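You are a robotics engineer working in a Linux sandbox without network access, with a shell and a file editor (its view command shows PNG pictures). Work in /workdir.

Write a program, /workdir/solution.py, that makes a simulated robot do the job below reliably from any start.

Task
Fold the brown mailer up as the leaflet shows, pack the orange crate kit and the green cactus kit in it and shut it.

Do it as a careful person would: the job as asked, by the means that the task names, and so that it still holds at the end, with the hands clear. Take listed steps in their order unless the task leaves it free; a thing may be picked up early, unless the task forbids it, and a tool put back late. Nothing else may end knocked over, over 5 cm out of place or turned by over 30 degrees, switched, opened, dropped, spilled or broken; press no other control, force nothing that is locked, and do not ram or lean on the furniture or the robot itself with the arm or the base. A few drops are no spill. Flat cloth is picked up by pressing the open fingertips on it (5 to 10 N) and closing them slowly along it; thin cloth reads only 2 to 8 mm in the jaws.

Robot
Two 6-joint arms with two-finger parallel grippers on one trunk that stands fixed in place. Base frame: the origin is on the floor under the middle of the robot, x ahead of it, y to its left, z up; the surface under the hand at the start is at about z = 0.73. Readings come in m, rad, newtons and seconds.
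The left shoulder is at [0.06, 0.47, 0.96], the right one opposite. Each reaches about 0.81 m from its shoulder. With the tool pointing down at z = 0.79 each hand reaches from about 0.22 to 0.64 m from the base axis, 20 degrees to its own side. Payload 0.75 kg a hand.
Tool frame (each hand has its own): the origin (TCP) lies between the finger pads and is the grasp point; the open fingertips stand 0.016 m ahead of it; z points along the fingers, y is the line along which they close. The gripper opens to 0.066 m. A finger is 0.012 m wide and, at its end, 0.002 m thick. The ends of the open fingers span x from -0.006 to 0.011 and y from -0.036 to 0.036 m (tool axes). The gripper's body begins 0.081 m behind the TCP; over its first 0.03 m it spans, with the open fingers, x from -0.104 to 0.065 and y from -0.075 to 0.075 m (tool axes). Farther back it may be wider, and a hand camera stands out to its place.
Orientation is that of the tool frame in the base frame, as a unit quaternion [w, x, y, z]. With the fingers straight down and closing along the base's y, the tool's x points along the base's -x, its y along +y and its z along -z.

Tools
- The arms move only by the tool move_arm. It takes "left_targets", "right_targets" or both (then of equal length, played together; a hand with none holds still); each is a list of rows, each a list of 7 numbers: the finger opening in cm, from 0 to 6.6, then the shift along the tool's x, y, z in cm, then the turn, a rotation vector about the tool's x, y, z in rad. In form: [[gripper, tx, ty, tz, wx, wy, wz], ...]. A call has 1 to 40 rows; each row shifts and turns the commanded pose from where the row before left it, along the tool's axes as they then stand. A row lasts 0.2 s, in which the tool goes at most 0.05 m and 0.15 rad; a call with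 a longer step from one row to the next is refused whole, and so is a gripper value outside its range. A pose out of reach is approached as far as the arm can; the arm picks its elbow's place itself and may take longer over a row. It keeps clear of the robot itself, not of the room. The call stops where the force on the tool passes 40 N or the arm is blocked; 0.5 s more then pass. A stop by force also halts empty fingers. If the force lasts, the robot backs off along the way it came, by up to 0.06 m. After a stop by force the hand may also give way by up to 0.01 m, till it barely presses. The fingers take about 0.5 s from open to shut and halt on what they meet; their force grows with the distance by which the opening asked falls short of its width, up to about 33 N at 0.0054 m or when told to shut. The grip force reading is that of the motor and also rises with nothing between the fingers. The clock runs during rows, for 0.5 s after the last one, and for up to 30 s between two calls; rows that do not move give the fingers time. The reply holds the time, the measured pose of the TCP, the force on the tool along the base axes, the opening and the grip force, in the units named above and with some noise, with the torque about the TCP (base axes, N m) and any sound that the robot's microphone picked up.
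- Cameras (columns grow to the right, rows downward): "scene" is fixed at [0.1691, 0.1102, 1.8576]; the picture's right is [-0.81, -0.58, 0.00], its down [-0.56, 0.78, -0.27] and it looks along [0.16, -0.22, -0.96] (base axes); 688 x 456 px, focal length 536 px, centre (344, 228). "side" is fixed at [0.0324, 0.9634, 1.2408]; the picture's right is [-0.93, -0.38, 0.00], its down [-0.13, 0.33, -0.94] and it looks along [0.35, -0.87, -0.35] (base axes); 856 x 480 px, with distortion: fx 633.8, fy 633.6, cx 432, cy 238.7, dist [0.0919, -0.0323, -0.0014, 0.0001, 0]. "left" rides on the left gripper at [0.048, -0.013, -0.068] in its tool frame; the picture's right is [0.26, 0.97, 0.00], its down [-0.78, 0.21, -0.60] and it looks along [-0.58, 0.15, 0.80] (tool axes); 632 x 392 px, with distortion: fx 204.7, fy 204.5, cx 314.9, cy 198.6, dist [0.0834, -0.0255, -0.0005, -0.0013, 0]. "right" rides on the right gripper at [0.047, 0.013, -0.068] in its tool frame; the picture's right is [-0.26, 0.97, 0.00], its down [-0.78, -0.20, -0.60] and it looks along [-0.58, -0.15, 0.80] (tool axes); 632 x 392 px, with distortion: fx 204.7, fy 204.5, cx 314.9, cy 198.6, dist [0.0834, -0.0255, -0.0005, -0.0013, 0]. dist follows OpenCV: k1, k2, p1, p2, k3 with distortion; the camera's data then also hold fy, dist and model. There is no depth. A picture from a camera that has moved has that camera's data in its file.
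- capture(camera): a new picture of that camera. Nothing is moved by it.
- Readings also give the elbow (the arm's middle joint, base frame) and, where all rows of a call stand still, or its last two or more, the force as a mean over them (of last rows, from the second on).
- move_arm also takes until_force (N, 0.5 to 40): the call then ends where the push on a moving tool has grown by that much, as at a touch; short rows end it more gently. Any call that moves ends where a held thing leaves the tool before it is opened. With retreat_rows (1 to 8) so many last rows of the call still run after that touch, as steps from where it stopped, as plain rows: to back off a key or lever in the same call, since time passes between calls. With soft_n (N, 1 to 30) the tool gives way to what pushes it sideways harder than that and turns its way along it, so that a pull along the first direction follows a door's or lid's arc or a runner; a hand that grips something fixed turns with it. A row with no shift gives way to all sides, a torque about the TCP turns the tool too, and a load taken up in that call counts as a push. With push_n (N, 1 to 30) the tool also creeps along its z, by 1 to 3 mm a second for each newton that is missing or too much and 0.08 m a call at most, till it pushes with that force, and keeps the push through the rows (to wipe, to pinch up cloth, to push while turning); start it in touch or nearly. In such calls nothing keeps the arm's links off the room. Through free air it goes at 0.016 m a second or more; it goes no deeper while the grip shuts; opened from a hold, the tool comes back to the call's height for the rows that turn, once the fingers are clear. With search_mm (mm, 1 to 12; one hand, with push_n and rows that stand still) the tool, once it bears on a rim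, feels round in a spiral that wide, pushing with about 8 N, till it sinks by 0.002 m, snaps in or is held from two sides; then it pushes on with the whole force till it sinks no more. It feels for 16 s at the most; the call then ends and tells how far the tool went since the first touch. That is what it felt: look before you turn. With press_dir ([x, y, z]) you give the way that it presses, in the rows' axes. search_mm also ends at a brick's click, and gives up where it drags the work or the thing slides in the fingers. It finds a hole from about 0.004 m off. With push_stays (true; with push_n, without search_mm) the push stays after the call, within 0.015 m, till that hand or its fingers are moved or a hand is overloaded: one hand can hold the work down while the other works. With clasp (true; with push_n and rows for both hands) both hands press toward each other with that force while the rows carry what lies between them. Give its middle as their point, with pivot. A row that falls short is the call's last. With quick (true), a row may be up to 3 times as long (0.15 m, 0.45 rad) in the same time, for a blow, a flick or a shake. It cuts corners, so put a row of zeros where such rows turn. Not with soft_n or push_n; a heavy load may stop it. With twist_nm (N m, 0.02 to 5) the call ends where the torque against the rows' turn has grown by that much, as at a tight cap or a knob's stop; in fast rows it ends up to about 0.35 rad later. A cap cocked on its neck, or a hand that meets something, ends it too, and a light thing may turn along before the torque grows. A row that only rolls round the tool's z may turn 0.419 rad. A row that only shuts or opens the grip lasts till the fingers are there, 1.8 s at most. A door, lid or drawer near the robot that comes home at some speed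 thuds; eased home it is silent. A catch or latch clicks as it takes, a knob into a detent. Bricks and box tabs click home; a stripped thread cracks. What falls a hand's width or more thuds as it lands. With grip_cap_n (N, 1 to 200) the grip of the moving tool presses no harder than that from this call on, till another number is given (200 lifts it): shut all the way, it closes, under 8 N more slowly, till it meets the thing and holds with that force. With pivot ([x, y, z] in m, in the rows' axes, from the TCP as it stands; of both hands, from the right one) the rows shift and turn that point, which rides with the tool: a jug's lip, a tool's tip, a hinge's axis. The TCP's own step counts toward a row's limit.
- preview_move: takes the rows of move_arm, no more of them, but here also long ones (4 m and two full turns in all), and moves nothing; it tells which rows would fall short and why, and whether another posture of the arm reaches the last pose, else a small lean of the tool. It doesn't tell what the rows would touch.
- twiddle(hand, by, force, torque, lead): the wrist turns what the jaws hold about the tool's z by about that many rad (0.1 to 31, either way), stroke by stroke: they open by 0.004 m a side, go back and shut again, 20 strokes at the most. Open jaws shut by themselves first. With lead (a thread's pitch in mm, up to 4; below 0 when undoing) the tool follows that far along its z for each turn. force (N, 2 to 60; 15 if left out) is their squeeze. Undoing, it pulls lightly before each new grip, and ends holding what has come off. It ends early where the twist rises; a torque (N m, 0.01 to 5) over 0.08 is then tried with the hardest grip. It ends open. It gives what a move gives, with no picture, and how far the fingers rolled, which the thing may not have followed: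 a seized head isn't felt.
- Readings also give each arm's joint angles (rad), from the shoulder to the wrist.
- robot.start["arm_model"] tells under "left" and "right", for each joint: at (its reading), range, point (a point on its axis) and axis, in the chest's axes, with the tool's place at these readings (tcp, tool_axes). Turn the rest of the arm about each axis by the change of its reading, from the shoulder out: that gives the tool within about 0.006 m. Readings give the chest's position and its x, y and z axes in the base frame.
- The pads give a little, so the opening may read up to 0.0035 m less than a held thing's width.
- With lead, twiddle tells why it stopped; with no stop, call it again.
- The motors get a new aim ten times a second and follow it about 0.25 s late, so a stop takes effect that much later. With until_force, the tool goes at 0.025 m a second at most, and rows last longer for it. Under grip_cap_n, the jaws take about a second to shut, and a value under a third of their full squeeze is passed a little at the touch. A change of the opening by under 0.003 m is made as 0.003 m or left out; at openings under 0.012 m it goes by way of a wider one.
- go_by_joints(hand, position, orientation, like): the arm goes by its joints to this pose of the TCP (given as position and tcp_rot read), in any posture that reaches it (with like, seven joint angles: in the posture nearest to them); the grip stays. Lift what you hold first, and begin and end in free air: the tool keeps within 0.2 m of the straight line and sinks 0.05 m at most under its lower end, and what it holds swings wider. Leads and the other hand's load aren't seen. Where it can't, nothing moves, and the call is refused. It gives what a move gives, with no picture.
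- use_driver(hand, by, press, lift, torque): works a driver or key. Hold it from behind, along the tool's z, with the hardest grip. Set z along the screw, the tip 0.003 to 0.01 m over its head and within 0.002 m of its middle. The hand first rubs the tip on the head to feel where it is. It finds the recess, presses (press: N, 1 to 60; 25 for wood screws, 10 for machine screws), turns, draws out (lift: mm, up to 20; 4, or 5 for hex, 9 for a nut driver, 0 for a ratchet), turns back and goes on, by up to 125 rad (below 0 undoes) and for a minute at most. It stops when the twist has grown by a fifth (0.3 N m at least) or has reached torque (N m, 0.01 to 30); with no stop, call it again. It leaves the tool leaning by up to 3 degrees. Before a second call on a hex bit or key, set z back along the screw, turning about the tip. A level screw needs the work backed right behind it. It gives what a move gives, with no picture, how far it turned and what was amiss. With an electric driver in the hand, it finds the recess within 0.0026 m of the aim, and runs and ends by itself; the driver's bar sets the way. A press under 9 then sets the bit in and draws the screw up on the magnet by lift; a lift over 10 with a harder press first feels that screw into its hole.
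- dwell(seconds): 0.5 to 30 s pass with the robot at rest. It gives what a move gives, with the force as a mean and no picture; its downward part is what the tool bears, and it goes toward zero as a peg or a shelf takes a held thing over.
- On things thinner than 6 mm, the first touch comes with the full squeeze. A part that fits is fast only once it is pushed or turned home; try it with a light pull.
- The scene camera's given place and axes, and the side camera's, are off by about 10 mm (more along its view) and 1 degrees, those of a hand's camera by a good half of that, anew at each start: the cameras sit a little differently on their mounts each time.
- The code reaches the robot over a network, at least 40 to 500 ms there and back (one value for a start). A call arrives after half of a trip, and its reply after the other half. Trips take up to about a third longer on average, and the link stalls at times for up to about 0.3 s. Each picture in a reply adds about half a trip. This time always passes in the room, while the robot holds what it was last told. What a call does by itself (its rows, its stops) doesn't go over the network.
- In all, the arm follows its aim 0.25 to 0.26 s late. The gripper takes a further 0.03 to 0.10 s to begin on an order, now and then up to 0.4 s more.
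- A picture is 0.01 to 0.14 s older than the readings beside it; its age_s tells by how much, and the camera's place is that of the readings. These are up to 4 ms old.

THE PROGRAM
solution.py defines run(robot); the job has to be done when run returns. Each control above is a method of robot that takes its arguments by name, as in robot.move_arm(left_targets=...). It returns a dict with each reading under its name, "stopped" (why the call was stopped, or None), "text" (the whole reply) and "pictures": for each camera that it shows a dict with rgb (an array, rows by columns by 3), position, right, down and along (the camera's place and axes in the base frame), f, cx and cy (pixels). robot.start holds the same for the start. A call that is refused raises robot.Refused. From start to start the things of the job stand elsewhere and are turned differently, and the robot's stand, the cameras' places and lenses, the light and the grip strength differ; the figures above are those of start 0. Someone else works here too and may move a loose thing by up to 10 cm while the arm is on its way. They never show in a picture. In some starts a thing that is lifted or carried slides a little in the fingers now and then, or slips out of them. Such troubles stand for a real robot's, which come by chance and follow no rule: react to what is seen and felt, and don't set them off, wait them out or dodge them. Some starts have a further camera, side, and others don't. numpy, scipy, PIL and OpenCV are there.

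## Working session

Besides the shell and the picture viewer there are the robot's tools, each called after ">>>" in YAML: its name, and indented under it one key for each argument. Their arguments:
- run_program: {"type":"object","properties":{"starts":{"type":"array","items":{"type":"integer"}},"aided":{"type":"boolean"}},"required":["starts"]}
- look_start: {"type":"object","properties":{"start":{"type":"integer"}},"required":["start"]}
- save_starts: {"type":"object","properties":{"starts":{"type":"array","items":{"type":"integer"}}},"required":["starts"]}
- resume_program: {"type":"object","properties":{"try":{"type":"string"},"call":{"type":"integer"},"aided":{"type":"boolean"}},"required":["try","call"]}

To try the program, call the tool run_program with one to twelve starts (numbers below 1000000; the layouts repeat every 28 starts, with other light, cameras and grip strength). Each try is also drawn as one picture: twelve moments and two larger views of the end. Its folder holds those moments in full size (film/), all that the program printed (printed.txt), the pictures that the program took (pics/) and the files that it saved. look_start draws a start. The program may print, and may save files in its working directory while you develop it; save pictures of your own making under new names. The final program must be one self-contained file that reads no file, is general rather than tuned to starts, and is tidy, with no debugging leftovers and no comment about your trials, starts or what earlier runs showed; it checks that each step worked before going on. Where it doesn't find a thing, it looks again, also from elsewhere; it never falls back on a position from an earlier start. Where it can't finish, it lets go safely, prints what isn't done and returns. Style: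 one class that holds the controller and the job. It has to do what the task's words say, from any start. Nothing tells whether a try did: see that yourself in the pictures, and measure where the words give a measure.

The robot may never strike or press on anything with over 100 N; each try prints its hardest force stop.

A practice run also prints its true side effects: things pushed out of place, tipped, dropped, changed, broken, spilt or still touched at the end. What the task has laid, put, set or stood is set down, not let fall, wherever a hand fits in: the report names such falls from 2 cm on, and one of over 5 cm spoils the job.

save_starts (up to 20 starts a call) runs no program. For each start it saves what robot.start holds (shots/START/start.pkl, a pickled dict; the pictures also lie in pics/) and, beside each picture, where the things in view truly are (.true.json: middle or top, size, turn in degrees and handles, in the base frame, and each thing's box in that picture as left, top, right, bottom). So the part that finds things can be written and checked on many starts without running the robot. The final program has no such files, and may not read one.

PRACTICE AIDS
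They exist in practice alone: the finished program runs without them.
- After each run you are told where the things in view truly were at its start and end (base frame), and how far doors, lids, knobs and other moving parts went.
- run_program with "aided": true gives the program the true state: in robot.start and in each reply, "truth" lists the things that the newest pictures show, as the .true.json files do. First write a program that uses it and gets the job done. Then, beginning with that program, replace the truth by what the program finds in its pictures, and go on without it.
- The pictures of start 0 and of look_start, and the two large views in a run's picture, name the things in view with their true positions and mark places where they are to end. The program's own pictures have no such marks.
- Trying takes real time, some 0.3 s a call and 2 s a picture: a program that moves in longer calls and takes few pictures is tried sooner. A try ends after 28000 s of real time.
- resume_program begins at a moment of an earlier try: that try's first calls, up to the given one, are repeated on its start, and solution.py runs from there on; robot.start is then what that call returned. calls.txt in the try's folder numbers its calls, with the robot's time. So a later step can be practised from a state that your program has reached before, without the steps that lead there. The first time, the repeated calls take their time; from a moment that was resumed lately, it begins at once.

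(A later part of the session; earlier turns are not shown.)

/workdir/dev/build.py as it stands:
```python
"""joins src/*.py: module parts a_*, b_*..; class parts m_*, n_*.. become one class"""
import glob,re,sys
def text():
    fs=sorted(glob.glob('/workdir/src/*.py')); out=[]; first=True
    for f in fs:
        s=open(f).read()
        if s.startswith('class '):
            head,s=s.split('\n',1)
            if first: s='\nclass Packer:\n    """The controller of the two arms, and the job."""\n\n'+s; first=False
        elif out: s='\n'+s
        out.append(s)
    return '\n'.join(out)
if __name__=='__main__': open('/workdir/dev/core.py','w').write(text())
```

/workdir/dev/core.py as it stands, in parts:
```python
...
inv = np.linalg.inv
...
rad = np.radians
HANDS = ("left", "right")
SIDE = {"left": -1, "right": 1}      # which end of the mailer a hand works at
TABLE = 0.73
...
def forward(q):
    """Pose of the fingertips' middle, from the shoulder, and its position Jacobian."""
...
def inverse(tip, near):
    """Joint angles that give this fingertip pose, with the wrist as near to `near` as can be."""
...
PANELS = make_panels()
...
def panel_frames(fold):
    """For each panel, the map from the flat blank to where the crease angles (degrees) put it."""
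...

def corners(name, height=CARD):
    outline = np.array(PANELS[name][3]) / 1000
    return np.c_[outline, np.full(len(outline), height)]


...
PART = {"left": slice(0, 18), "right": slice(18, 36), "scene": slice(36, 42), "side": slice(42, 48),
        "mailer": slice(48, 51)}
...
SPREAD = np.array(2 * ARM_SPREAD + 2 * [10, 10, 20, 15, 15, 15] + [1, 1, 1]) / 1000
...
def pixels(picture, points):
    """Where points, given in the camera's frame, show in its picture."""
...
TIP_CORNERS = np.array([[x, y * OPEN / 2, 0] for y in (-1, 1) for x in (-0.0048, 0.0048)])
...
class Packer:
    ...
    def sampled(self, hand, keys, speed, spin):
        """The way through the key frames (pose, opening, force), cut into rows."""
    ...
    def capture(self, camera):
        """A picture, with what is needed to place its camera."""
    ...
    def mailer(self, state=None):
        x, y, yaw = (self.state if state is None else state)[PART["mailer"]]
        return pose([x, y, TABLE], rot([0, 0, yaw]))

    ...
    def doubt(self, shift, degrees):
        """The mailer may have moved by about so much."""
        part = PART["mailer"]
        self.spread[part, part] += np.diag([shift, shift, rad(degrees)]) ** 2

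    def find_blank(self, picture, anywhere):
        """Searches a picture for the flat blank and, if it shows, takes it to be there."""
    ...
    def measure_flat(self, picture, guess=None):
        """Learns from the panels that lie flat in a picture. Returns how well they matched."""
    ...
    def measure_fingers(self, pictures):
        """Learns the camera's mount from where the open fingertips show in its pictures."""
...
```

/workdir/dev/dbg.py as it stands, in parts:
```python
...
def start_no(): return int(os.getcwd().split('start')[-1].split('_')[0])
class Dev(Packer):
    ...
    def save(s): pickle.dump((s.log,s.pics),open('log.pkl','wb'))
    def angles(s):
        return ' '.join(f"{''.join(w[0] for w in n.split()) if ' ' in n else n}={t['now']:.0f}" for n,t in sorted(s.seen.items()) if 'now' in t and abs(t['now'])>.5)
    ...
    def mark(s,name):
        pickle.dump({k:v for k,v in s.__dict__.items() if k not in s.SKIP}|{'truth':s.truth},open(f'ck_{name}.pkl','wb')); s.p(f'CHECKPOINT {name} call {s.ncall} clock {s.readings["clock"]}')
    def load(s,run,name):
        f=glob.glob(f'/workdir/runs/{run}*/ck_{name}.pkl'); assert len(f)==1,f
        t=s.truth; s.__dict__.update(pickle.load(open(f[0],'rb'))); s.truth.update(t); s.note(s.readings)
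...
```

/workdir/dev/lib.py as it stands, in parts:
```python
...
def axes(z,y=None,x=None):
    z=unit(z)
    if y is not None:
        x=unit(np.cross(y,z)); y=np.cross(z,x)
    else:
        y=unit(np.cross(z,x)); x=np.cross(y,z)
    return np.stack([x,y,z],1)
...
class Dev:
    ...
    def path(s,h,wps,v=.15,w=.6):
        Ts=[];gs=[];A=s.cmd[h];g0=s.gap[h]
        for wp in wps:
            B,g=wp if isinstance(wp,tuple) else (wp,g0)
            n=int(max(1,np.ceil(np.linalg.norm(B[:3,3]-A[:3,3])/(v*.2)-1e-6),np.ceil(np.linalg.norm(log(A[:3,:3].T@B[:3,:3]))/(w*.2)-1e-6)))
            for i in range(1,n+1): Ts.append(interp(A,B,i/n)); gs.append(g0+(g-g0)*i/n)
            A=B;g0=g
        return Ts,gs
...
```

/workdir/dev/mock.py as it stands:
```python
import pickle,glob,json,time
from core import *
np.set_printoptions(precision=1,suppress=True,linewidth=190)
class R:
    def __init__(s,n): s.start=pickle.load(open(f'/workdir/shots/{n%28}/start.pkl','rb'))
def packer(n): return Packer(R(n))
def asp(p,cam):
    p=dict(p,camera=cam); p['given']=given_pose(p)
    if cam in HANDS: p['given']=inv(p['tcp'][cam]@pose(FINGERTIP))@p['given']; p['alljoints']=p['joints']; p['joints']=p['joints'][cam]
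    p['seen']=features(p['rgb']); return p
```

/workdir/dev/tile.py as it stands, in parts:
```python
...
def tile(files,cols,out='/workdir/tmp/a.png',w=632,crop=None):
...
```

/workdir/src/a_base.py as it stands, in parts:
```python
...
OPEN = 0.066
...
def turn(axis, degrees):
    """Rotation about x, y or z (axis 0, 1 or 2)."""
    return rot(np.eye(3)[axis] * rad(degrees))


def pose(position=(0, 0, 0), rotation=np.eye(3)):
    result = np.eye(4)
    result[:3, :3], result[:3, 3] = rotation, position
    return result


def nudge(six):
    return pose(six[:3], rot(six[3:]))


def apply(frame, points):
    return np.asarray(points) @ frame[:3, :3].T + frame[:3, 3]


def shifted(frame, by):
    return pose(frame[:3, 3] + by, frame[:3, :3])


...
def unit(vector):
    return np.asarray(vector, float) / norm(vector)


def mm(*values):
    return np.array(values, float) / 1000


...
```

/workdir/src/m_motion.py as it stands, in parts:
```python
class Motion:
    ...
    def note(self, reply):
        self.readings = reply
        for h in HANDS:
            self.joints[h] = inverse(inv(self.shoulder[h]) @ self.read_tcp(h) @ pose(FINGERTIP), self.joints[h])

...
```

```bash
cd /workdir && python3 dev/build.py && cat > tmp/t1.py <<'EOF'
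import sys; sys.path.insert(0,'/workdir/dev')
from mock import *
n=int(sys.argv[1])
log,pics=pickle.load(open(f'/workdir/runs/011_start{n}/log.pkl','rb'))
k=list(pics); print(k[:3], pics[k[0]].keys())
P=packer(n)
tr=[t for t in P.robot.start['truth'] if t['name']=='brown mailer'][0] if 'truth' in P.robot.start else None
t=pics[k[0]]['alltruth']['brown mailer'] if 'alltruth' in pics[k[0]] else [t for t in pics[k[0]]['truth'] if t['name']=='brown mailer'][0]
true=np.r_[t['centre'][:2],rad(t['yaw'])]; print(t)
sc=asp(P.robot.start['pictures']['scene'],'scene')
s,x,y,yaw=P.find_blank(sc,True); P.state[-3:]=x,y,yaw; P.doubt(.03,5)
print('scene',s,P.measure_flat(sc),(P.state[-3:]-true)*1000)
ps=[asp(pics[a],a.split('_')[1]) for a in k[:-1]]
for h in HANDS: print(P.measure_fingers([p for p in ps if p['camera']==h][:5]))
for i,p in enumerate(ps[:int(sys.argv[2])]):
    t0=time.time(); g=None; s=0
    if i<2: s,*g=P.find_blank(p,False)
    l=P.measure_flat(p,g)
    print(i,p['camera'],f'{s:.0f} {l:.2f}',(P.state[-3:]-true)*1000,np.sqrt(np.diag(P.spread))[-3:]*1000,P.state[PART[p['camera']]]*1000,f'{time.time()-t0:.1f}s')
EOF
python3 tmp/t1.py 6 24
```

```text
['00_left', '01_right', '02_left'] dict_keys(['position', 'right', 'down', 'along', 'f', 'cx', 'cy', 'fy', 'dist', 'model', 'age_s', 'rgb', 'truth', 'alltruth', 'joints', 'offset', 'tcp', 'gaps', 'shoulder', 'box'])
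{'name': 'brown mailer', 'centre': [0.299, 0.006, 0.731], 'size': [0.176, 0.113, 0.003], 'yaw': -82.0, 'tilt': 0, 'foot_top_z': [0.73, 0.733]}
scene 98.63180541992188 0.49466266417291077 [ 16.1  13.9 -11. ]
[-4.2 13.  -4.8 12.6  4.1 13.2  4.9 12.5]
[ 6.2 -4.8  6.6 -4.2  1.  -4.2  1.5 -2.7]
0 left 82 0.56 [  3.2   6.9 -13.1] [ 6.3  5.9 14. ] [ 6.2 -0.3 -0.5  3.4 -1.9  2.   2.4  1.4  0.2 -0.1 -0.1  0.   1.7 -0.6  9.  -1.1  1.   1.8] 0.5s
1 right 30 0.61 [ 4.9  0.7 -3.4] [ 3.9  4.3 10. ] [  2.1   2.6   1.7 -18.6   7.6  53.2  -0.4   4.3   0.   -1.5   0.4   0.    0.8  -1.6  -4.4   5.8  -0.6   0.8] 0.4s
2 left 0 0.61 [ 5.1 -0.5 -1. ] [3.9 4.1 8.3] [ -2.8  -0.5  -1.6  -5.1 -16.4 -11.2   2.7  -0.9   0.3  -0.2   0.1  -0.    1.7  -0.6   8.9  -1.6   4.3   1.6] 0.2s
3 right 0 0.35 [ 4.9 -1.1 -0.6] [3.9 4.  7.9] [  0.4  -0.1   0.6 -36.4  14.9  67.1   0.2   4.1   0.   -0.3  -0.3   0.    0.8  -1.6  -4.5   2.9  -2.    0.3] 0.4s
4 left 0 0.58 [ 5.  -1.  -1.1] [3.8 3.8 6.9] [ -3.4  -1.3   1.7  -5.  -22.1 -10.    2.6  -1.4   0.5  -1.2   0.3  -0.    1.8  -0.6   8.8  -1.7   7.5   1.6] 0.4s
5 right 0 0.39 [ 5.2 -1.5  0.8] [3.8 3.7 6.2] [ -3.6  -0.8   1.2 -33.8  18.5  60.2   0.5   5.   -0.4  -0.2  -1.   -0.    0.8  -1.6  -4.5   3.4  -1.7   0.3] 0.1s
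6 left 0 0.44 [ 5.6 -1.4  0.2] [3.7 3.7 6. ] [ -1.8  -1.5   1.3  -4.9 -23.3 -10.3   2.   -2.3   0.5  -0.4  -0.4  -0.    1.8  -0.6   8.9  -1.4   9.8   1.6] 0.1s
7 right 0 0.70 [ 5.6 -1.4 -0.1] [3.6 3.7 5.9] [ -3.5  -0.8   2.  -34.6  17.2  61.7   0.7   5.1   0.2  -0.4  -1.3  -0.    0.8  -1.6  -4.5   3.   -0.4   0.3] 0.1s
8 left 0 0.63 [ 5.7 -1.9  0. ] [3.6 3.7 5.8] [ -3.6  -2.3  -0.2  -6.1 -23.9 -12.5   1.9  -1.8  -0.6  -1.2  -0.8  -0.    1.8  -0.6   8.7  -4.4  10.8   1.2] 0.1s
9 right 0 0.62 [ 5.9 -1.9  0.5] [3.6 3.7 5.7] [ -4.2  -0.7   1.3 -34.6  17.4  60.8   0.8   4.9   0.1  -0.7  -1.4  -0.    0.9  -1.6  -4.6   3.4   0.7   0.3] 0.1s
10 left 0 0.57 [ 6.  -1.9  0.2] [3.6 3.7 5.6] [ -2.9  -2.3  -0.2  -6.1 -24.3 -12.3   1.8  -2.   -0.4  -0.6  -1.2  -0.    1.8  -0.6   8.7  -4.1  11.9   1.3] 0.1s
11 right 0 0.66 [ 6.2 -1.7  0.3] [3.6 3.7 5.6] [ -4.1  -0.7   0.  -34.6  17.5  61.3   0.8   4.8  -0.   -1.2  -1.8  -0.    0.9  -1.6  -4.5   3.8   2.    0.4] 0.1s
12 left 0 0.53 [ 5.9 -1.7  1.1] [3.6 3.7 5.6] [ -3.3  -2.7   0.6  -6.8 -24.  -13.    1.9  -1.8  -0.5  -0.6  -1.4  -0.    1.8  -0.5   8.6  -4.1  10.6   1.3] 0.1s
13 right 0 0.51 [ 6.  -1.7  1.4] [3.5 3.7 5.5] [ -4.   -0.7  -0.2 -34.7  18.   60.5   0.8   4.9  -0.1  -1.2  -1.7  -0.    0.9  -1.6  -4.5   3.8   1.9   0.4] 0.1s
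14 left 0 0.58 [ 6.1 -1.9  1.3] [3.5 3.7 5.5] [ -3.2  -2.4   0.1  -6.8 -24.1 -13.2   1.9  -1.8  -0.6  -0.8  -1.2  -0.    1.8  -0.6   8.6  -4.4  10.6   1.3] 0.1s
15 right 0 0.61 [ 5.8 -1.7  1. ] [3.5 3.6 5.5] [ -3.5  -1.4  -1.3 -33.7  20.   60.8   1.    4.5  -0.8  -1.3  -1.7  -0.    0.9  -1.6  -4.6   4.8   0.9   0.6] 0.1s
16 left 0 0.56 [ 5.8 -1.7  1. ] [3.5 3.6 5.4] [ -3.8  -2.5  -0.4  -6.7 -24.1 -13.6   1.8  -1.5  -0.5  -0.5  -0.7  -0.    1.8  -0.6   8.5  -4.2  10.5   1.3] 0.2s
17 right 0 0.69 [ 5.6 -1.6  0.5] [3.5 3.6 5.4] [ -2.7  -1.4  -1.3 -33.4  19.9  61.5   1.    4.2  -1.   -1.3  -1.9  -0.    1.   -1.7  -4.6   5.    1.    0.6] 0.1s
18 left 0 0.58 [ 5.6 -1.6  0.5] [3.5 3.6 5.4] [ -4.   -2.4  -0.2  -6.5 -24.1 -13.4   1.8  -1.3  -0.4  -0.6  -0.8  -0.    1.9  -0.6   8.5  -4.1  10.6   1.3] 0.1s
19 right 0 0.79 [ 5.6 -1.5  0.5] [3.5 3.6 5.4] [ -2.6  -1.5  -1.6 -33.3  20.1  61.7   1.    4.2  -1.1  -1.5  -2.1  -0.    1.   -1.7  -4.6   4.9   0.9   0.6] 0.1s
20 left 0 0.39 [ 5.5 -1.5  0.5] [3.5 3.6 5.4] [ -3.9  -2.9   0.3  -6.4 -24.  -13.5   1.8  -1.4  -0.5  -0.6  -0.9  -0.    1.9  -0.6   8.5  -4.1  10.7   1.3] 0.1s
21 right 0 0.85 [ 5.5 -1.5  0.4] [3.5 3.6 5.4] [ -2.3  -1.5  -1.4 -33.4  19.7  62.    0.9   4.2  -0.8  -1.8  -2.1  -0.    1.   -1.7  -4.6   4.9   1.1   0.6] 0.1s
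22 left 0 0.58 [ 5.5 -1.4  0.5] [3.5 3.6 5.4] [ -4.   -3.1   0.5  -6.4 -23.9 -13.6   1.8  -1.4  -0.5  -0.5  -0.9  -0.    1.9  -0.6   8.5  -4.1  10.7   1.3] 0.1s
23 right 0 0.48 [ 5.5 -1.5  0.6] [3.5 3.6 5.4] [ -2.4  -1.4  -1.5 -33.3  19.9  61.6   0.9   4.3  -0.6  -2.   -2.   -0.    1.   -1.7  -4.6   4.9   1.1   0.6] 0.1s
```

```bash
cd /workdir && cat > tmp/t2.py <<'EOF'
import sys; sys.path.insert(0,'/workdir/dev')
from mock import *
from tile import tile
ims=[]
for n in (6,21,23,18):
    log,pics=pickle.load(open(f'/workdir/runs/011_start{n}/log.pkl','rb'))
    k=list(pics); P=packer(n)
    ps=[asp(pics[a],a.split('_')[1]) for a in k[:10]]
    for h in HANDS:
        pp=[p for p in ps if p['camera']==h]; p=pp[0]
        e0=pixels(p,apply(inv(p['given']),TIP_CORNERS))
        m=P.measure_fingers(pp); print(n,h,m,P.state[PART[h]][12:]*1000)
        e1=pixels(p,apply(inv(nudge(P.state[PART[h]][12:])@p['given']),TIP_CORNERS)); f=e0+m.reshape(4,2)
        im=cv2.resize(np.max([q['rgb'] for q in pp],0)[:,:,::-1],None,fx=3,fy=3,interpolation=cv2.INTER_CUBIC)
        for pts,c in((e0,(255,0,0)),(f,(0,0,255)),(e1,(0,255,0))):
            for u in pts: cv2.circle(im,tuple(np.round(u*3+1).astype(int)),2,c,-1)
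        ims.append(im[480:900,550:1400])
tile(ims,2,w=760)
EOF
python3 tmp/t2.py
```

```text
6 left [-4.2 13.  -4.8 12.6  4.1 13.2  4.9 12.5] [ 1.7 -0.6  9.  -1.4  0.1  1.7]
6 right [ 6.2 -4.8  6.6 -4.2  1.  -4.2  1.5 -2.7] [ 0.8 -1.7 -4.5  0.6 -0.7 -0.8]
21 left [-6.   1.6 -6.   2.  -6.2 -1.  -7.3  0.2] [ 1.6  2.6 -0.9 -5.  -0.3  4.4]
21 right [  9.4 -11.3  11.2  -9.7  -2.5  -8.   -2.2  -7.1] [  1.4  -1.7 -10.5   2.8  -0.1  -2.3]
23 left [-0.2 13.5 -0.5 15.9  3.1 12.2  2.9 13.3] [ 3.7 -1.6  5.7 -2.5 -1.2  3.2]
23 right [-0.6 10.4  0.1 11.5 -2.3 12.6 -2.2 14.1] [ 4.7  1.8  2.2  1.2 -0.2 -1.5]
18 left [13.5 -0.5 14.   1.2  4.1 -1.9  4.2 -1.2] [ 1.4 -4.3 -5.3  0.8 -0.3 -0.5]
18 right [ 2.4  5.9  2.4  5.8  9.7  4.1 10.8  4.6] [ 0.3 -2.7  5.7 -1.1 -0.8  0.5]
```

View /workdir/tmp/a.png

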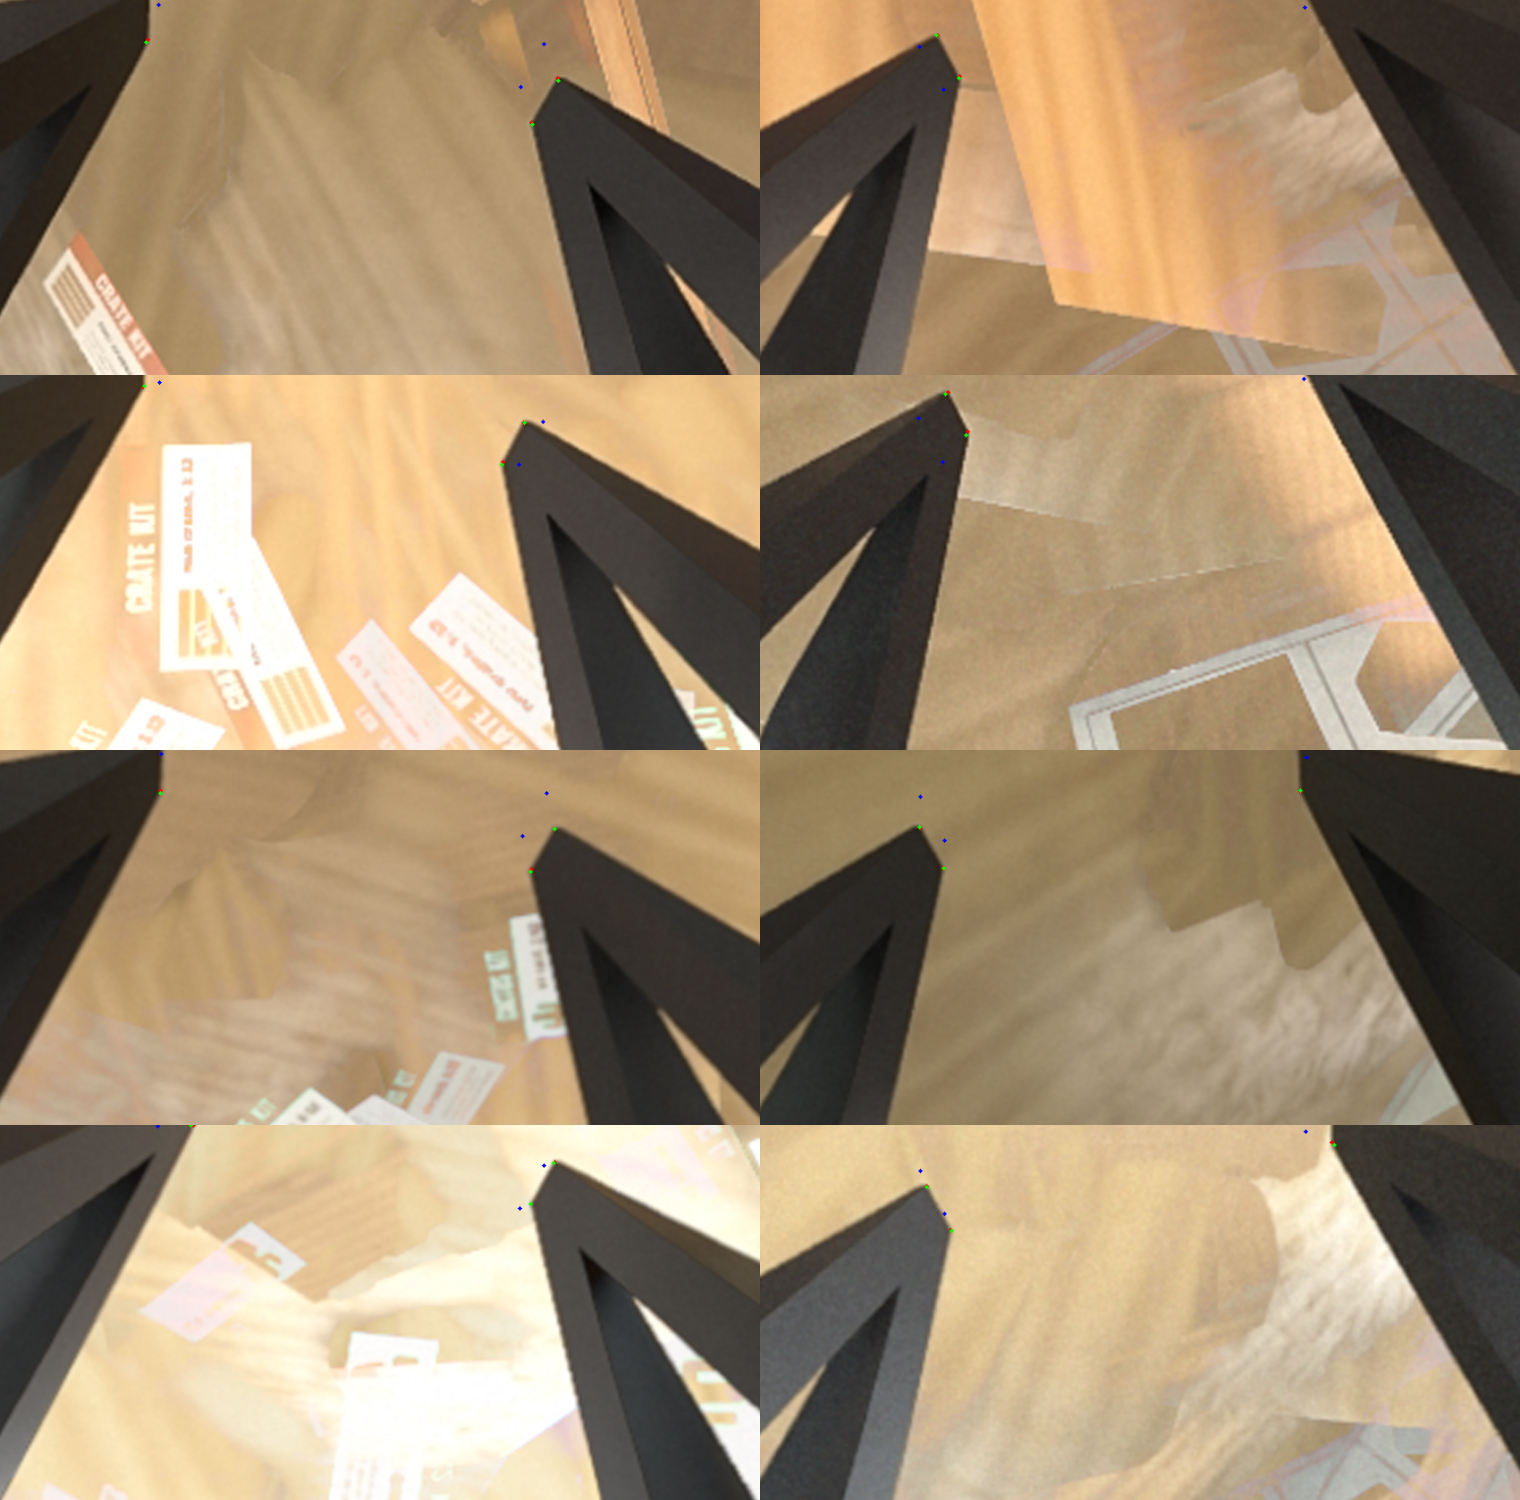

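```bash
cd /workdir && cat > tmp/lay2.py <<'EOF'
import json,glob
for n in range(28):
    T={}
    for f in glob.glob(f'/workdir/shots/{n}/**/*.true.json',recursive=True):
        j=json.load(open(f)); j=j if isinstance(j,list) else j.get('things',j)
        for t in j: T[t['name']]=t
    g=lambda k:(f"{T[k]['centre'][0]:.3f},{T[k]['centre'][1]:+.3f},{T[k]['yaw']:+4.0f}" if k in T else '-')
    print(n,g('brown mailer'),'| O',g('orange crate kit'),'| G',g('green cactus kit'),'side' if glob.glob(f'/workdir/shots/{n}/**/*side.png',recursive=True) else '')
EOF
python3 tmp/lay2.py; python3 - <<'EOF'
import pickle
s=pickle.load(open('/workdir/shots/6/start.pkl','rb')); m=s['arm_model']['right']; print(m['range'],m['point'],m['axis'],m['at'])
EOF
```

```text
0 0.333,-0.262, -72 | O 0.326,+0.100,  +3 | G 0.512,-0.007, -73 side
1 0.398,-0.201, -36 | O 0.574,+0.127, +65 | G 0.332,+0.078, +34 side
2 0.281,-0.129, -99 | O 0.437,+0.089,-139 | G 0.575,+0.108, -94 side
3 0.319,-0.123, -95 | O 0.583,+0.101,-137 | G 0.458,+0.105, +73 side
4 0.300,-0.251,-121 | O 0.470,+0.141, -37 | G 0.460,+0.008, +84 side
5 0.316,-0.049,-127 | O 0.605,+0.172, -48 | G 0.594,+0.057,-159 side
6 0.299,+0.006, -82 | O 0.540,+0.188, +99 | G 0.645,+0.242, -36 side
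7 0.302,-0.139, -97 | O 0.367,+0.167, -19 | G 0.649,+0.199,-144 side
8 0.309,-0.123,-101 | O 0.581,+0.101,-174 | G 0.468,+0.193,-155 side
9 0.367,-0.152,-125 | O 0.650,+0.110,+100 | G 0.534,+0.092,  -5 side
10 0.407,+0.025,+167 | O 0.638,+0.202, -45 | G 0.456,+0.216,+117 side
11 0.493,-0.171,+138 | O 0.341,+0.092,+165 | G 0.568,+0.124, -72 side
12 0.329,-0.184, -94 | O 0.557,+0.004, -79 | G 0.549,+0.121,  -7 side
13 0.377,-0.148,+179 | O 0.529,+0.063, -59 | G 0.393,+0.061,+162 side
14 0.399,-0.195,-116 | O 0.599,+0.053,+100 | G 0.348,+0.043, -19 side
15 0.391,-0.126,-112 | O 0.605,+0.122, -85 | G 0.326,+0.119, -77 side
16 0.319,-0.103,-125 | O 0.556,+0.156, +56 | G 0.425,+0.191, +96 side
17 0.368,-0.149, -28 | O 0.554,+0.209, +18 | G 0.392,+0.241,-148 side
18 0.334,+0.016,-131 | O 0.552,+0.212,+114 | G 0.381,+0.286, +56 side
19 0.324,-0.125,-107 | O 0.526,+0.136, -80 | G 0.385,+0.241, +23 side
20 0.323,-0.122, -87 | O 0.600,+0.092, -51 | G 0.432,+0.197,  +3 side
21 0.297,-0.045, -93 | O 0.491,+0.193, -96 | G 0.346,+0.296,-103 side
22 0.329,-0.164, -63 | O 0.497,+0.169, -60 | G 0.367,+0.048,+153 side
23 0.284,+0.051, -89 | O 0.556,+0.283,-110 | G 0.416,+0.288,-147 side
24 0.455,-0.210,-117 | O 0.634,+0.146,-174 | G 0.446,+0.165, +46 side
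25 0.465,-0.191,-171 | O 0.478,-0.007,-159 | G 0.354,+0.020,+172 side
26 0.280,-0.227,-121 | O 0.462,+0.102, -65 | G 0.297,+0.047,-108 side
27 0.362,-0.246,-117 | O 0.587,-0.128, +75 | G 0.290,+0.063, -75 side
[[-3.05433, 3.05433], [-1.81514, 1.22173], [0.0, 0.0], [0.03491, 3.10669], [-3.05433, 3.05433], [-1.8326, 2.19911], [-3.05433, 3.05433]] [[0.06, -0.47, -0.0481], [0.06, -0.47, 0.0], [0.06, -0.47, 0.0], [0.1739, -0.3098, 0.2344], [0.2897, -0.147, 0.2416], [0.3476, -0.0655, 0.2452], [0.3463, -0.0673, 0.1405]] [[0.0, 0.0, 1.0], [-0.815, 0.5795, 0.0], [0.0, 0.0, 0.0], [-0.815, 0.5795, 0.0], [0.5791, 0.8144, 0.0361], [-0.815, 0.5795, 0.0003], [-0.0126, -0.0172, -0.9998]] [0.9526, 0.50178, 0.0, 1.03289, 0.00035, 1.62822, 0.94492]
```

```bash
cd /workdir && cat > dev/geo.py <<'EOF'
"""dry run: kinematics and clearances of the job's paths, no simulator"""
import pickle,os
from core import *
import core
from scipy.spatial import cKDTree
np.set_printoptions(precision=1,suppress=True,linewidth=190)
def boxpts(x,y,z,step=8):
    g=[np.linspace(a,b,max(2,int((b-a)/step)+1)) for a,b in(x,y,z)]
    P=np.stack(np.meshgrid(*g),-1).reshape(-1,3)
    return P[np.any([np.isin(P[:,i],(g[i][0],g[i][-1])) for i in range(3)],0)]
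def parts(hand,gap):
    out={}
    for s,n in((1,'f+'),(-1,'f-')):
        P=[]
        for d in np.r_[0:30:2,30:98:5]:
            w=4.8+min(d,75)*.31; t=2+min(d,75)*.39
            for u in np.linspace(-1,1,5):
                P+= [(u*w,s*gap*500,-d),(u*max(4.8,w*.45),s*(gap*500+t),-d)]
        out[n]=np.array(P)
    out['rail']=boxpts((-23,17),(-75,75),(-131,-97))
    out['d405']=np.vstack([boxpts((-110,-62),(-22,22),(-166,-100)),boxpts((-62,-20),(-15,15),(-150,-125))])
    out['cam']=boxpts((34,60),np.array((-12,12))+13*SIDE[hand],(-104,-80))
    out['body']=boxpts((-25,25),(-30,30),(-230,-131),12)
    return {k:v/1000 for k,v in out.items()}
def panel_pts(name,step=.003):
    o=np.array(PANELS[name][3],np.float32)/1000; lo,hi=o.min(0),o.max(0)
    G=np.stack(np.meshgrid(*[np.linspace(a,b,int((b-a)/step)+2) for a,b in zip(lo,hi)]),-1).reshape(-1,2)
    G=G[[cv2.pointPolygonTest(o*1000,tuple(map(float,g*1000)),True)>-.1 for g in G]]
    return np.c_[G,np.full(len(G),.0015)]
PP={n:panel_pts(n) for n in PANELS}; TREES={n:cKDTree(p) for n,p in PP.items()}
def clear(hand,T,gap,M,fold,lim=8,skip=()):
    res={}; F=panel_frames(fold)
    for k,P in parts(hand,gap).items():
        W=apply(T,P)
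        if k[0]!='f':
            z=(W[:,2].min()-TABLE)*1000
            if z<lim: res[k,'table']=z
        d=np.hypot(np.maximum(W[:,0]-.18,0),np.maximum(W[:,2]-.835,0)).min()*1000
        if d<lim+5: res[k,'plate']=d
        for n in PANELS:
            if n in skip or (k[0]=='f' and np.allclose(F[n],np.eye(4))): continue
            d=TREES[n].query(apply(inv(M@F[n]),W),distance_upper_bound=.03)[0].min()*1000-1.5
            if d<(lim if k[0]!='f' else lim/2): res[k,n]=d
    return res
def hands_apart(A,B):
    a,b=[np.vstack([apply(T,p) for p in parts(h,g).values()]) for h,(T,g) in zip(HANDS,(A,B))]
    return cKDTree(a).query(b)[0].min()*1000
def draw(items,M,fold,views=((-90,35),(0,10),(-90,90)),size=520,scale=1000,centre=(0,.02,.08)):
    ims=[]; F=panel_frames(fold)
    for az,el in views:
        e=np.array([np.cos(rad(az))*np.cos(rad(el)),np.sin(rad(az))*np.cos(rad(el)),np.sin(rad(el))]); r=np.array([-np.sin(rad(az)),np.cos(rad(az)),0]); u=np.cross(e,r)
        px=lambda P:np.round(np.c_[(P-centre)@r,-(P-centre)@u]*scale+size/2).astype(np.int32)
        im=np.full((size,size,3),255,np.uint8)
        for n in PANELS: cv2.polylines(im,[px(apply(F[n],corners(n,.0015)))],True,(30,90,160),1,cv2.LINE_AA)
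        for h,T,g in items:
            for k,P in parts(h,g).items(): cv2.polylines(im,[cv2.convexHull(px(apply(inv(M)@T,P)))],True,(200,0,0) if h=='left' else (0,130,0),1,cv2.LINE_AA)
        ims.append(im)
    return np.hstack(ims)
class R0:
    class Refused(Exception): pass
    def __init__(s,n): s.start=pickle.load(open(f'/workdir/shots/{n%28}/start.pkl','rb'))
class Dry:
    """mixin: replaces motion and sight"""
    verbose=True
    def begin(s,x,y,yaw): s.state[-3:]=x,y,rad(yaw); s.rows=0; s.n=0; s.snaps=[]
    def p(s,*a): print(*a)
    def move(s,speed=.2,spin=.65,rest=0,free=False,**paths):
        import traceback
        extra={k:paths.pop(k) for k in list(paths) if k not in HANDS}
        rows={h:s.sampled(h,p if isinstance(p,list) else [p],speed,spin) for h,p in paths.items()}
        N=max(map(len,rows.values())); s.rows+=N+rest+3; s.n+=1; worst={}; msg=[]; hh=1e3; lo={h:np.full(6,9.) for h in rows}; hi={h:-lo[h] for h in rows}; jump=0
        for i in range(N):
            for h,r in rows.items():
                s.goal[h]=T,g,f=r[min(i,len(r)-1)]; q=inverse(inv(s.shoulder[h])@T,s.joints[h]); jump=max(jump,np.abs(q-s.joints[h]).max()); s.joints[h]=q
                lo[h]=np.minimum(lo[h],q); hi[h]=np.maximum(hi[h],q)
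                for k,d in clear(h,T,g,s.mailer(),s.fold).items(): worst[(h[0],)+k]=min(d,worst.get((h[0],)+k,99))
            hh=min(hh,hands_apart(*[s.goal[h][:2] for h in HANDS]))
        for h in rows:
            if lo[h][2]<.55: msg.append(f'{h} REACH q3={lo[h][2]:.2f}')
            if lo[h][4]<.26 and hi[h][4]>-.26: msg.append(f'{h} SING q5={lo[h][4]:.2f}..{hi[h][4]:.2f}')
            if hi[h][4]>2.1 or lo[h][4]<-1.75: msg.append(f'{h} Q5LIM')
            for j in(3,5):
                if max(hi[h][j],-lo[h][j])>2.9: msg.append(f'{h} Q{j+1}LIM {lo[h][j]:.2f}..{hi[h][j]:.2f}')
        if jump>.45: msg.append(f'JUMP {jump:.2f}')
        if hh<20: msg.append(f'HANDS {hh:.0f}')
        st=[f'{f.name}:{f.lineno}' for f in traceback.extract_stack()[:-1] if f.name not in('<module>','run')][-2:]
        c=' '.join(f"{a}.{b}/{''.join(w[0] for w in n.split()) if ' ' in n else n}={d:.0f}" for (a,b,n),d in worst.items())
        if s.verbose or msg or c: print(s.n,'>'.join(st),''.join(h[0] for h in rows),N,*msg,c)
        s.snaps.append(([(h,*s.goal[h][:2]) for h in HANDS],s.mailer(),dict(s.fold)))
        return True
    def tip(s,hand,joints=None,state=None): return s.shoulder[hand]@forward(s.joints[hand] if joints is None else joints)[0]
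    def show(s,*ns,**k): cv2.imwrite('/workdir/tmp/a.png',np.vstack([draw(*s.snaps[n-1],**k) for n in ns]))
EOF
```

```text
(no output)
```

```bash
cd /workdir && cat > src/o_hands.py <<'EOF'
class Hands:
    def spot(self, hand, point, azimuth=180, slope=90, roll=90):
        """A fingertip pose in the mailer's frame (mm, degrees), given for the right hand, mirrored for the left."""
        mirror = np.diag([SIDE[hand], 1, 1])
        return self.mailer() @ pose(mirror @ mm(*point), mirror @ facing(azimuth, slope, roll) @ np.diag([1, SIDE[hand], 1]))

    def toward(self, hand, vector):
        """A direction in the mailer's frame, given for the right hand, in base axes."""
        return self.mailer()[:3, :3] @ np.multiply(vector, [SIDE[hand], 1, 1])

    def fly(self, gap=None, **goals):
        """A move through free air."""
        paths = {h: [(frame, gap) for frame in (g if isinstance(g, list) else [g])] for h, g in goals.items()}
        return self.move(speed=0.24, spin=0.72, free=True, **paths)

    def hold(self, hand, frame, force=15):
        """Presses the shut fingers on the card."""
        self.fly(gap=0, **{hand: shifted(frame, mm(0, 0, 25))})
        return self.move(speed=0.06, **{hand: [frame, (frame, 0, [0, 0, -force])]})

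    def lift(self, *hands, by=60):
        """Takes the force off, then rises."""
        return self.move(speed=0.15, **{h: [self.goal[h][0], shifted(self.goal[h][0], mm(0, 0, by))] for h in hands})

    def drag(self, hand, by):
        """Slides the mailer under the hand that holds it."""
        frame, gap, force = self.goal[hand]
        start, end = self.tip(hand), shifted(frame, by)
        pull = force - 0.4 * force[2] * unit(by)
        self.move(speed=0.1, **{hand: [(frame, gap, pull), (end, gap, pull), (end, gap, force)]})
        self.state[PART["mailer"]][:2] += (self.tip(hand) - start)[:2, 3]
        self.doubt(0.004, 2)

    def pry(self, hand, holder, crease, outward, reach, degrees, roll, squeeze=5, slope=79):
        """Lifts a flat panel by its edge: one pad stands on the table, presses on the edge and swings up with it.

        `crease` is a point on its crease, `outward` the azimuth from there to its edge, which lies `reach` mm away.
        """
        out = turn(2, outward)[:, 0]

        def key(radius, angle, height=0.0, push=0.0):
            along = out * np.cos(rad(angle)) + [0, 0, np.sin(rad(angle))]
            frame = self.spot(hand, np.r_[crease, height] + radius * along, outward + 180, slope, roll)
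            across = frame[:3, 1] * np.sign(frame[2, 1])
            return shifted(frame, across * OPEN / 2), OPEN, self.toward(hand, -push * along)

        self.fly(gap=OPEN, **{hand: key(reach + 5, 0, 25)[0]})
        self.move(speed=0.04, **{hand: [key(reach + 5, 0, -3)]})
        frame, gap, force = self.goal[holder]
        brace = (frame, gap, force + self.toward(hand, squeeze * out))
        self.move(speed=0.02, **{hand: [key(reach, 0, -3), key(reach, 0, -2, squeeze)], holder: [frame_key(self.goal[holder])] * 2 + [brace]})
        self.probe("pressed")
        arc = [key(reach, angle, 0, squeeze) for angle in np.linspace(0, degrees, 13)[1:]]
        self.move(speed=0.05, **{hand: arc, holder: [brace] * 6 + [(frame, gap, force)]})
        self.probe("pried")
        self.move(speed=0.1, **{hand: [key(reach, degrees), key(reach + 20, degrees, 15)]})

    def probe(self, tag):
        pass
EOF
sed -i 's/\[frame_key(self.goal\[holder\])\] \* 2/[self.goal[holder]] * 2/' src/o_hands.py
python3 - <<'EOF'
s=open('/workdir/src/a_base.py').read()
s=s.replace('''def pose(position''','''def facing(azimuth, slope, roll):
    """A tool that points toward an azimuth and down by a slope. At roll 0 its camera is underneath."""
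    return turn(2, azimuth) @ turn(1, 90 + slope) @ turn(2, roll)


def pose(position''')
open('/workdir/src/a_base.py','w').write(s)
s=open('/workdir/src/b_mailer.py').read()
s=s.replace('''def corners(''','''def folded(name, point, fold):
    """Where a point of a panel (mm, in the flat blank) goes with these crease angles."""
    return apply(panel_frames(fold)[name], mm(*point)) * 1000


def corners(''')
open('/workdir/src/b_mailer.py','w').write(s)
EOF
cat > dev/exp1.py <<'EOF'
from core import *
VIEWS=[((110,-10,170),180,90,90),((140,10,60),180,90,90),((120,20,60),180,90,180),((110,0,75),170,60,180),((120,30,70),180,90,20),((110,-20,80),110,62,100)]
def calibrate(d):
    sc=d.capture('scene'); s,*g=d.find_blank(sc,True); d.state[-3:]=g; d.doubt(.03,5); d.measure_flat(sc)
    pics=[]
    for v in VIEWS:
        d.fly(gap=OPEN,**{h:d.spot(h,*v) for h in HANDS}); d.move(rest=1,**{h:d.goal[h][0] for h in HANDS})
        for h in HANDS: pics.append(d.capture(h))
    for rnd in range(2):
        d.spread=np.diag(SPREAD**2); d.doubt(.03,5)
        for h in HANDS: d.measure_fingers([p for p in pics if p['camera']==h])
        d.measure_flat(sc); L=[]
        for i,p in enumerate(pics):
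            g=d.find_blank(p,False)[1:] if i<2 and rnd==0 else None
            L.append(d.measure_flat(p,g))
        d.p('calib',np.array(L)*100,d.state[-3:]*1000)
def relook(d,h):
    d.doubt(.003,1.5); l=d.measure_flat(d.capture(h)); d.p('relook',f'{l:.2f}',d.state[-3:]*[1000,1000,57.3]); d.q()
def start(d,x=.345):
    d.fly(left=d.spot('left',(100,0,100)),right=d.spot('right',(170,0,100)))
    d.hold('left',d.spot('left',(30,-30,3),150,60,60)); d.q('held')
    d.drag('left',np.r_[x-d.state[-3],0,0]); d.q('dragged')
def eargap(d):
    start(d); d.lift('left',by=25); 
    d.fly(gap=OPEN,right=d.spot('right',(100,70,70),270,79,270)); relook(d,'right')
    d.hold('left',d.spot('left',(-30,-35,3),150,55,60))
    d.pry('right','left',(99,56.5),90,59.5,65,270); d.q('released'); d.pic('side')
def wing(d):
    start(d); d.lift('left',by=25)
    d.fly(gap=OPEN,right=d.spot('right',(120,120,70),180,79,90)); relook(d,'right')
    d.hold('left',d.spot('left',(50,140,3),140,58,50))
    d.pry('right','left',(76.5,183),0,55.5,80,90,squeeze=4); d.q('released'); d.pic('side')
def overbend(d,name,point,orient,angles,hand='right',first=True):
    for a0,a1,hold in angles:
        keys=[d.spot(hand,folded(name,point,{name:a}),*orient) for a in np.linspace(a0,a1,9)]
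        if first: d.fly(gap=0,**{hand:[shifted(d.goal[hand][0],mm(0,0,30)),shifted(keys[0],mm(0,0,60))]}); first=False
        d.move(speed=.07,**{hand:keys}); d.q(f'{name} at {a1}'); d.p(d.err(hand))
        if hold: d.dwell(hold); d.q('held')
        d.move(speed=.1,**{hand:keys[::-1]}); d.q('back')
def wingdata(d):
    wing(d)
    overbend(d,'right wing',(122,183,-3),(180,62,90),[(15,110,0),(30,110,10),(30,140,0),(40,170,0),(40,170,10)]); d.pic('side')
def side(d):
    start(d); d.lift('left',by=25)
    d.fly(gap=OPEN,right=d.spot('right',(190,-20,70),180,79,90)); relook(d,'right')
    d.hold('left',d.spot('left',(0,0,3),170,60,80))
    d.pry('right','left',(154.5,0),0,65,80,90,squeeze=4); d.q('released'); d.pic('side')
    keys=[d.spot('right',folded('right inner',(205,0,-3),{'right top':a/2,'right inner':a/2}),180,62,90) for a in np.linspace(15,175,12)]
    d.fly(gap=0,right=[shifted(d.goal['right'][0],mm(0,0,30)),shifted(keys[0],mm(0,-20,60))])
    for k in (keys[:5],keys[5:8],keys[8:]): d.move(speed=.07,right=k); d.q('over'); d.p(d.err('right'))
    d.pic('side'); d.move(speed=.1,right=keys[::-1][:9]); d.q('back'); d.pic('side')
def front(d):
    start(d,.385); d.lift('left',by=25)
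    d.fly(gap=OPEN,right=d.spot('right',(40,-80,70),90,79,90)); relook(d,'right')
    d.hold('left',d.spot('left',(45,30,3),175,55,85))
    d.pry('right','left',(35,-56.5),270,63.5,80,90); d.q('released'); d.pic('side')
    overbend(d,'front',(35,-108,-3),(125,68,60),[(20,120,0),(40,150,0),(50,150,8),(50,165,0)]); d.pic('side')
EOF
python3 dev/build.py; cat > tmp/d1.py <<'EOF'
import sys; sys.path.insert(0,'/workdir/dev')
from geo import *
import exp1
class D(Dry,Packer):
    def q(s,*a): pass
    def pic(s,*a): pass
    def err(s,h): return ''
    def dwell(s,t): pass
    def p(s,*a): pass
exp1.relook=lambda *a:None
for f in sys.argv[1:]:
    print('==',f); d=D(R0(21)); d.verbose=False; d.begin(.297,-.045,-93)
    for v in exp1.VIEWS: d.fly(gap=OPEN,**{h:d.spot(h,*v) for h in HANDS})
    getattr(exp1,f)(d); print(d.rows*.2,'s')
EOF
python3 tmp/d1.py eargap wingdata side front
```

```text
== eargap
4 fly:559 lr 4 JUMP 0.53 
5 fly:559 lr 21 HANDS 18 
6 fly:559 lr 19 left Q6LIM -3.14..0.19 right Q6LIM -3.06..3.02 JUMP 6.08 r.f-/plate=9
7 start:20>fly:559 lr 11 right Q6LIM 0.89..3.13 JUMP 6.02 
8 hold:563>fly:559 l 4 left SING q5=0.20..0.89 l.cam/plate=6
9 start:21>hold:564 l 5 left SING q5=0.15..0.18 l.cam/plate=4
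10 start:22>drag:575 l 5 left SING q5=0.15..0.20 l.cam/plate=4
11 eargap:24>lift:568 l 3 left SING q5=0.20..0.25 
13 hold:563>fly:559 l 2 left SING q5=0.23..0.24 
14 eargap:26>hold:564 l 5 left SING q5=0.19..0.22 
17 eargap:27>pry:596 rl 3 left SING q5=0.19..0.19 
18 eargap:27>pry:599 rl 12 left SING q5=0.19..0.19 
38.0 s
== wingdata
4 fly:559 lr 4 JUMP 0.53 
5 fly:559 lr 21 HANDS 18 
6 fly:559 lr 19 left Q6LIM -3.14..0.19 right Q6LIM -3.06..3.02 JUMP 6.08 r.f-/plate=9
7 start:20>fly:559 lr 11 right Q6LIM 0.89..3.13 JUMP 6.02 
8 hold:563>fly:559 l 4 left SING q5=0.20..0.89 l.cam/plate=6
9 start:21>hold:564 l 5 left SING q5=0.15..0.18 l.cam/plate=4
10 start:22>drag:575 l 5 left SING q5=0.15..0.20 l.cam/plate=4
11 wing:29>lift:568 l 3 left SING q5=0.20..0.25 
63.400000000000006 s
== side
4 fly:559 lr 4 JUMP 0.53 
5 fly:559 lr 21 HANDS 18 
6 fly:559 lr 19 left Q6LIM -3.14..0.19 right Q6LIM -3.06..3.02 JUMP 6.08 r.f-/plate=9
7 start:20>fly:559 lr 11 right Q6LIM 0.89..3.13 JUMP 6.02 
8 hold:563>fly:559 l 4 left SING q5=0.20..0.89 l.cam/plate=6
9 start:21>hold:564 l 5 left SING q5=0.15..0.18 l.cam/plate=4
10 start:22>drag:575 l 5 left SING q5=0.15..0.20 l.cam/plate=4
11 side:44>lift:568 l 3 left SING q5=0.20..0.25 
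45.0 s
== front
4 fly:559 lr 4 JUMP 0.53 
5 fly:559 lr 21 HANDS 18 
6 fly:559 lr 19 left Q6LIM -3.14..0.19 right Q6LIM -3.06..3.02 JUMP 6.08 r.f-/plate=9
7 start:20>fly:559 lr 11 right Q6LIM 0.89..3.13 JUMP 6.02 
8 hold:563>fly:559 l 4 left SING q5=0.20..0.89 l.cam/plate=6
9 start:21>hold:564 l 5 left SING q5=0.15..0.18 l.cam/plate=4
10 start:22>drag:575 l 7 left SING q5=0.15..0.26 l.cam/plate=4
12 front:54>fly:559 r 11 HANDS 1 
13 hold:563>fly:559 l 2 JUMP 0.47 
15 pry:592>fly:559 r 1 right Q6LIM 2.92..2.92 
16 front:56>pry:593 r 4 right Q6LIM 2.93..2.95 
17 front:56>pry:596 rl 3 right Q6LIM 2.94..2.94 
18 front:56>pry:599 rl 12 right Q6LIM 2.76..2.93 
21 front:57>overbend:37 r 13 r.rail/plate=10
22 front:57>overbend:39 r 9 r.rail/plate=10
61.0 s
```

```bash
cd /workdir && python3 - <<'EOF'
s=open('dev/exp1.py').read()
s=s.replace("VIEWS=[((110,-10,170),180,90,90),((140,10,60),180,90,90),((120,20,60),180,90,180),((110,0,75),170,60,180),((120,30,70),180,90,20),((110,-20,80),110,62,100)]",
"VIEWS=[((120,0,170),180,90,45),((150,40,60),180,90,0),((130,90,70),180,85,-55),((110,30,75),205,58,50),((140,30,60),180,85,130),((120,30,85),95,62,40)]")
s=s.replace("(30,-30,3),150,60,60","(40,0,3),185,65,80").replace("(-30,-35,3),150,55,60","(0,-30,3),185,60,80").replace("(45,30,3),175,55,85","(55,30,3),195,58,85")
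s=s.replace("(40,-80,70),90,79,90","(60,-80,70),90,79,-90").replace("(35,-56.5),270,63.5,80,90","(55,-56.5),270,63.5,80,-90").replace("(35,-108,-3),(125,68,60)","(55,-108,-3),(120,70,-20)")
open('dev/exp1.py','w').write(s)
EOF
python3 tmp/d1.py eargap wingdata side front
```

```text
== eargap
33.6 s
== wingdata
58.800000000000004 s
== side
40.6 s
== front
16 front:56>pry:593 r 4 r.rail/plate=13
21 front:57>overbend:37 r 13 r.rail/plate=0 r.cam/plate=8
22 front:57>overbend:39 r 9 r.rail/plate=0 r.cam/plate=8
23 front:57>overbend:37 r 10 r.rail/plate=4 r.cam/plate=12
24 front:57>overbend:39 r 9 r.rail/plate=10
56.2 s
```

```bash
cd /workdir && sed -i 's/(120,70,-20)/(135,74,-10)/' dev/exp1.py && python3 tmp/d1.py front && cat >> dev/dbg.py <<'EOF'
def _probe(s,tag): s.q(tag); s.p('     ',s.err('left'),'|',s.err('right'))
Dev.probe=_probe
def _dwell(s,t): s.note(s.robot.dwell(seconds=t))
Dev.dwell=_dwell
EOF
cat > solution.py <<'EOF'
import sys; sys.path.insert(0,'/workdir/dev')
from dbg import *
import exp1
def run(robot):
    d=Dev(robot)
    try:
        exp1.calibrate(d); d.mark('cal')
        [exp1.eargap,exp1.wingdata,exp1.side,exp1.front][start_no()//28](d)
    finally: d.save()
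EOF
```

```text
== front
16 front:56>pry:593 r 4 r.rail/plate=13
21 front:57>overbend:37 r 13 r.rail/plate=6
22 front:57>overbend:39 r 9 r.rail/plate=6
23 front:57>overbend:37 r 10 r.rail/plate=11
56.0 s
```

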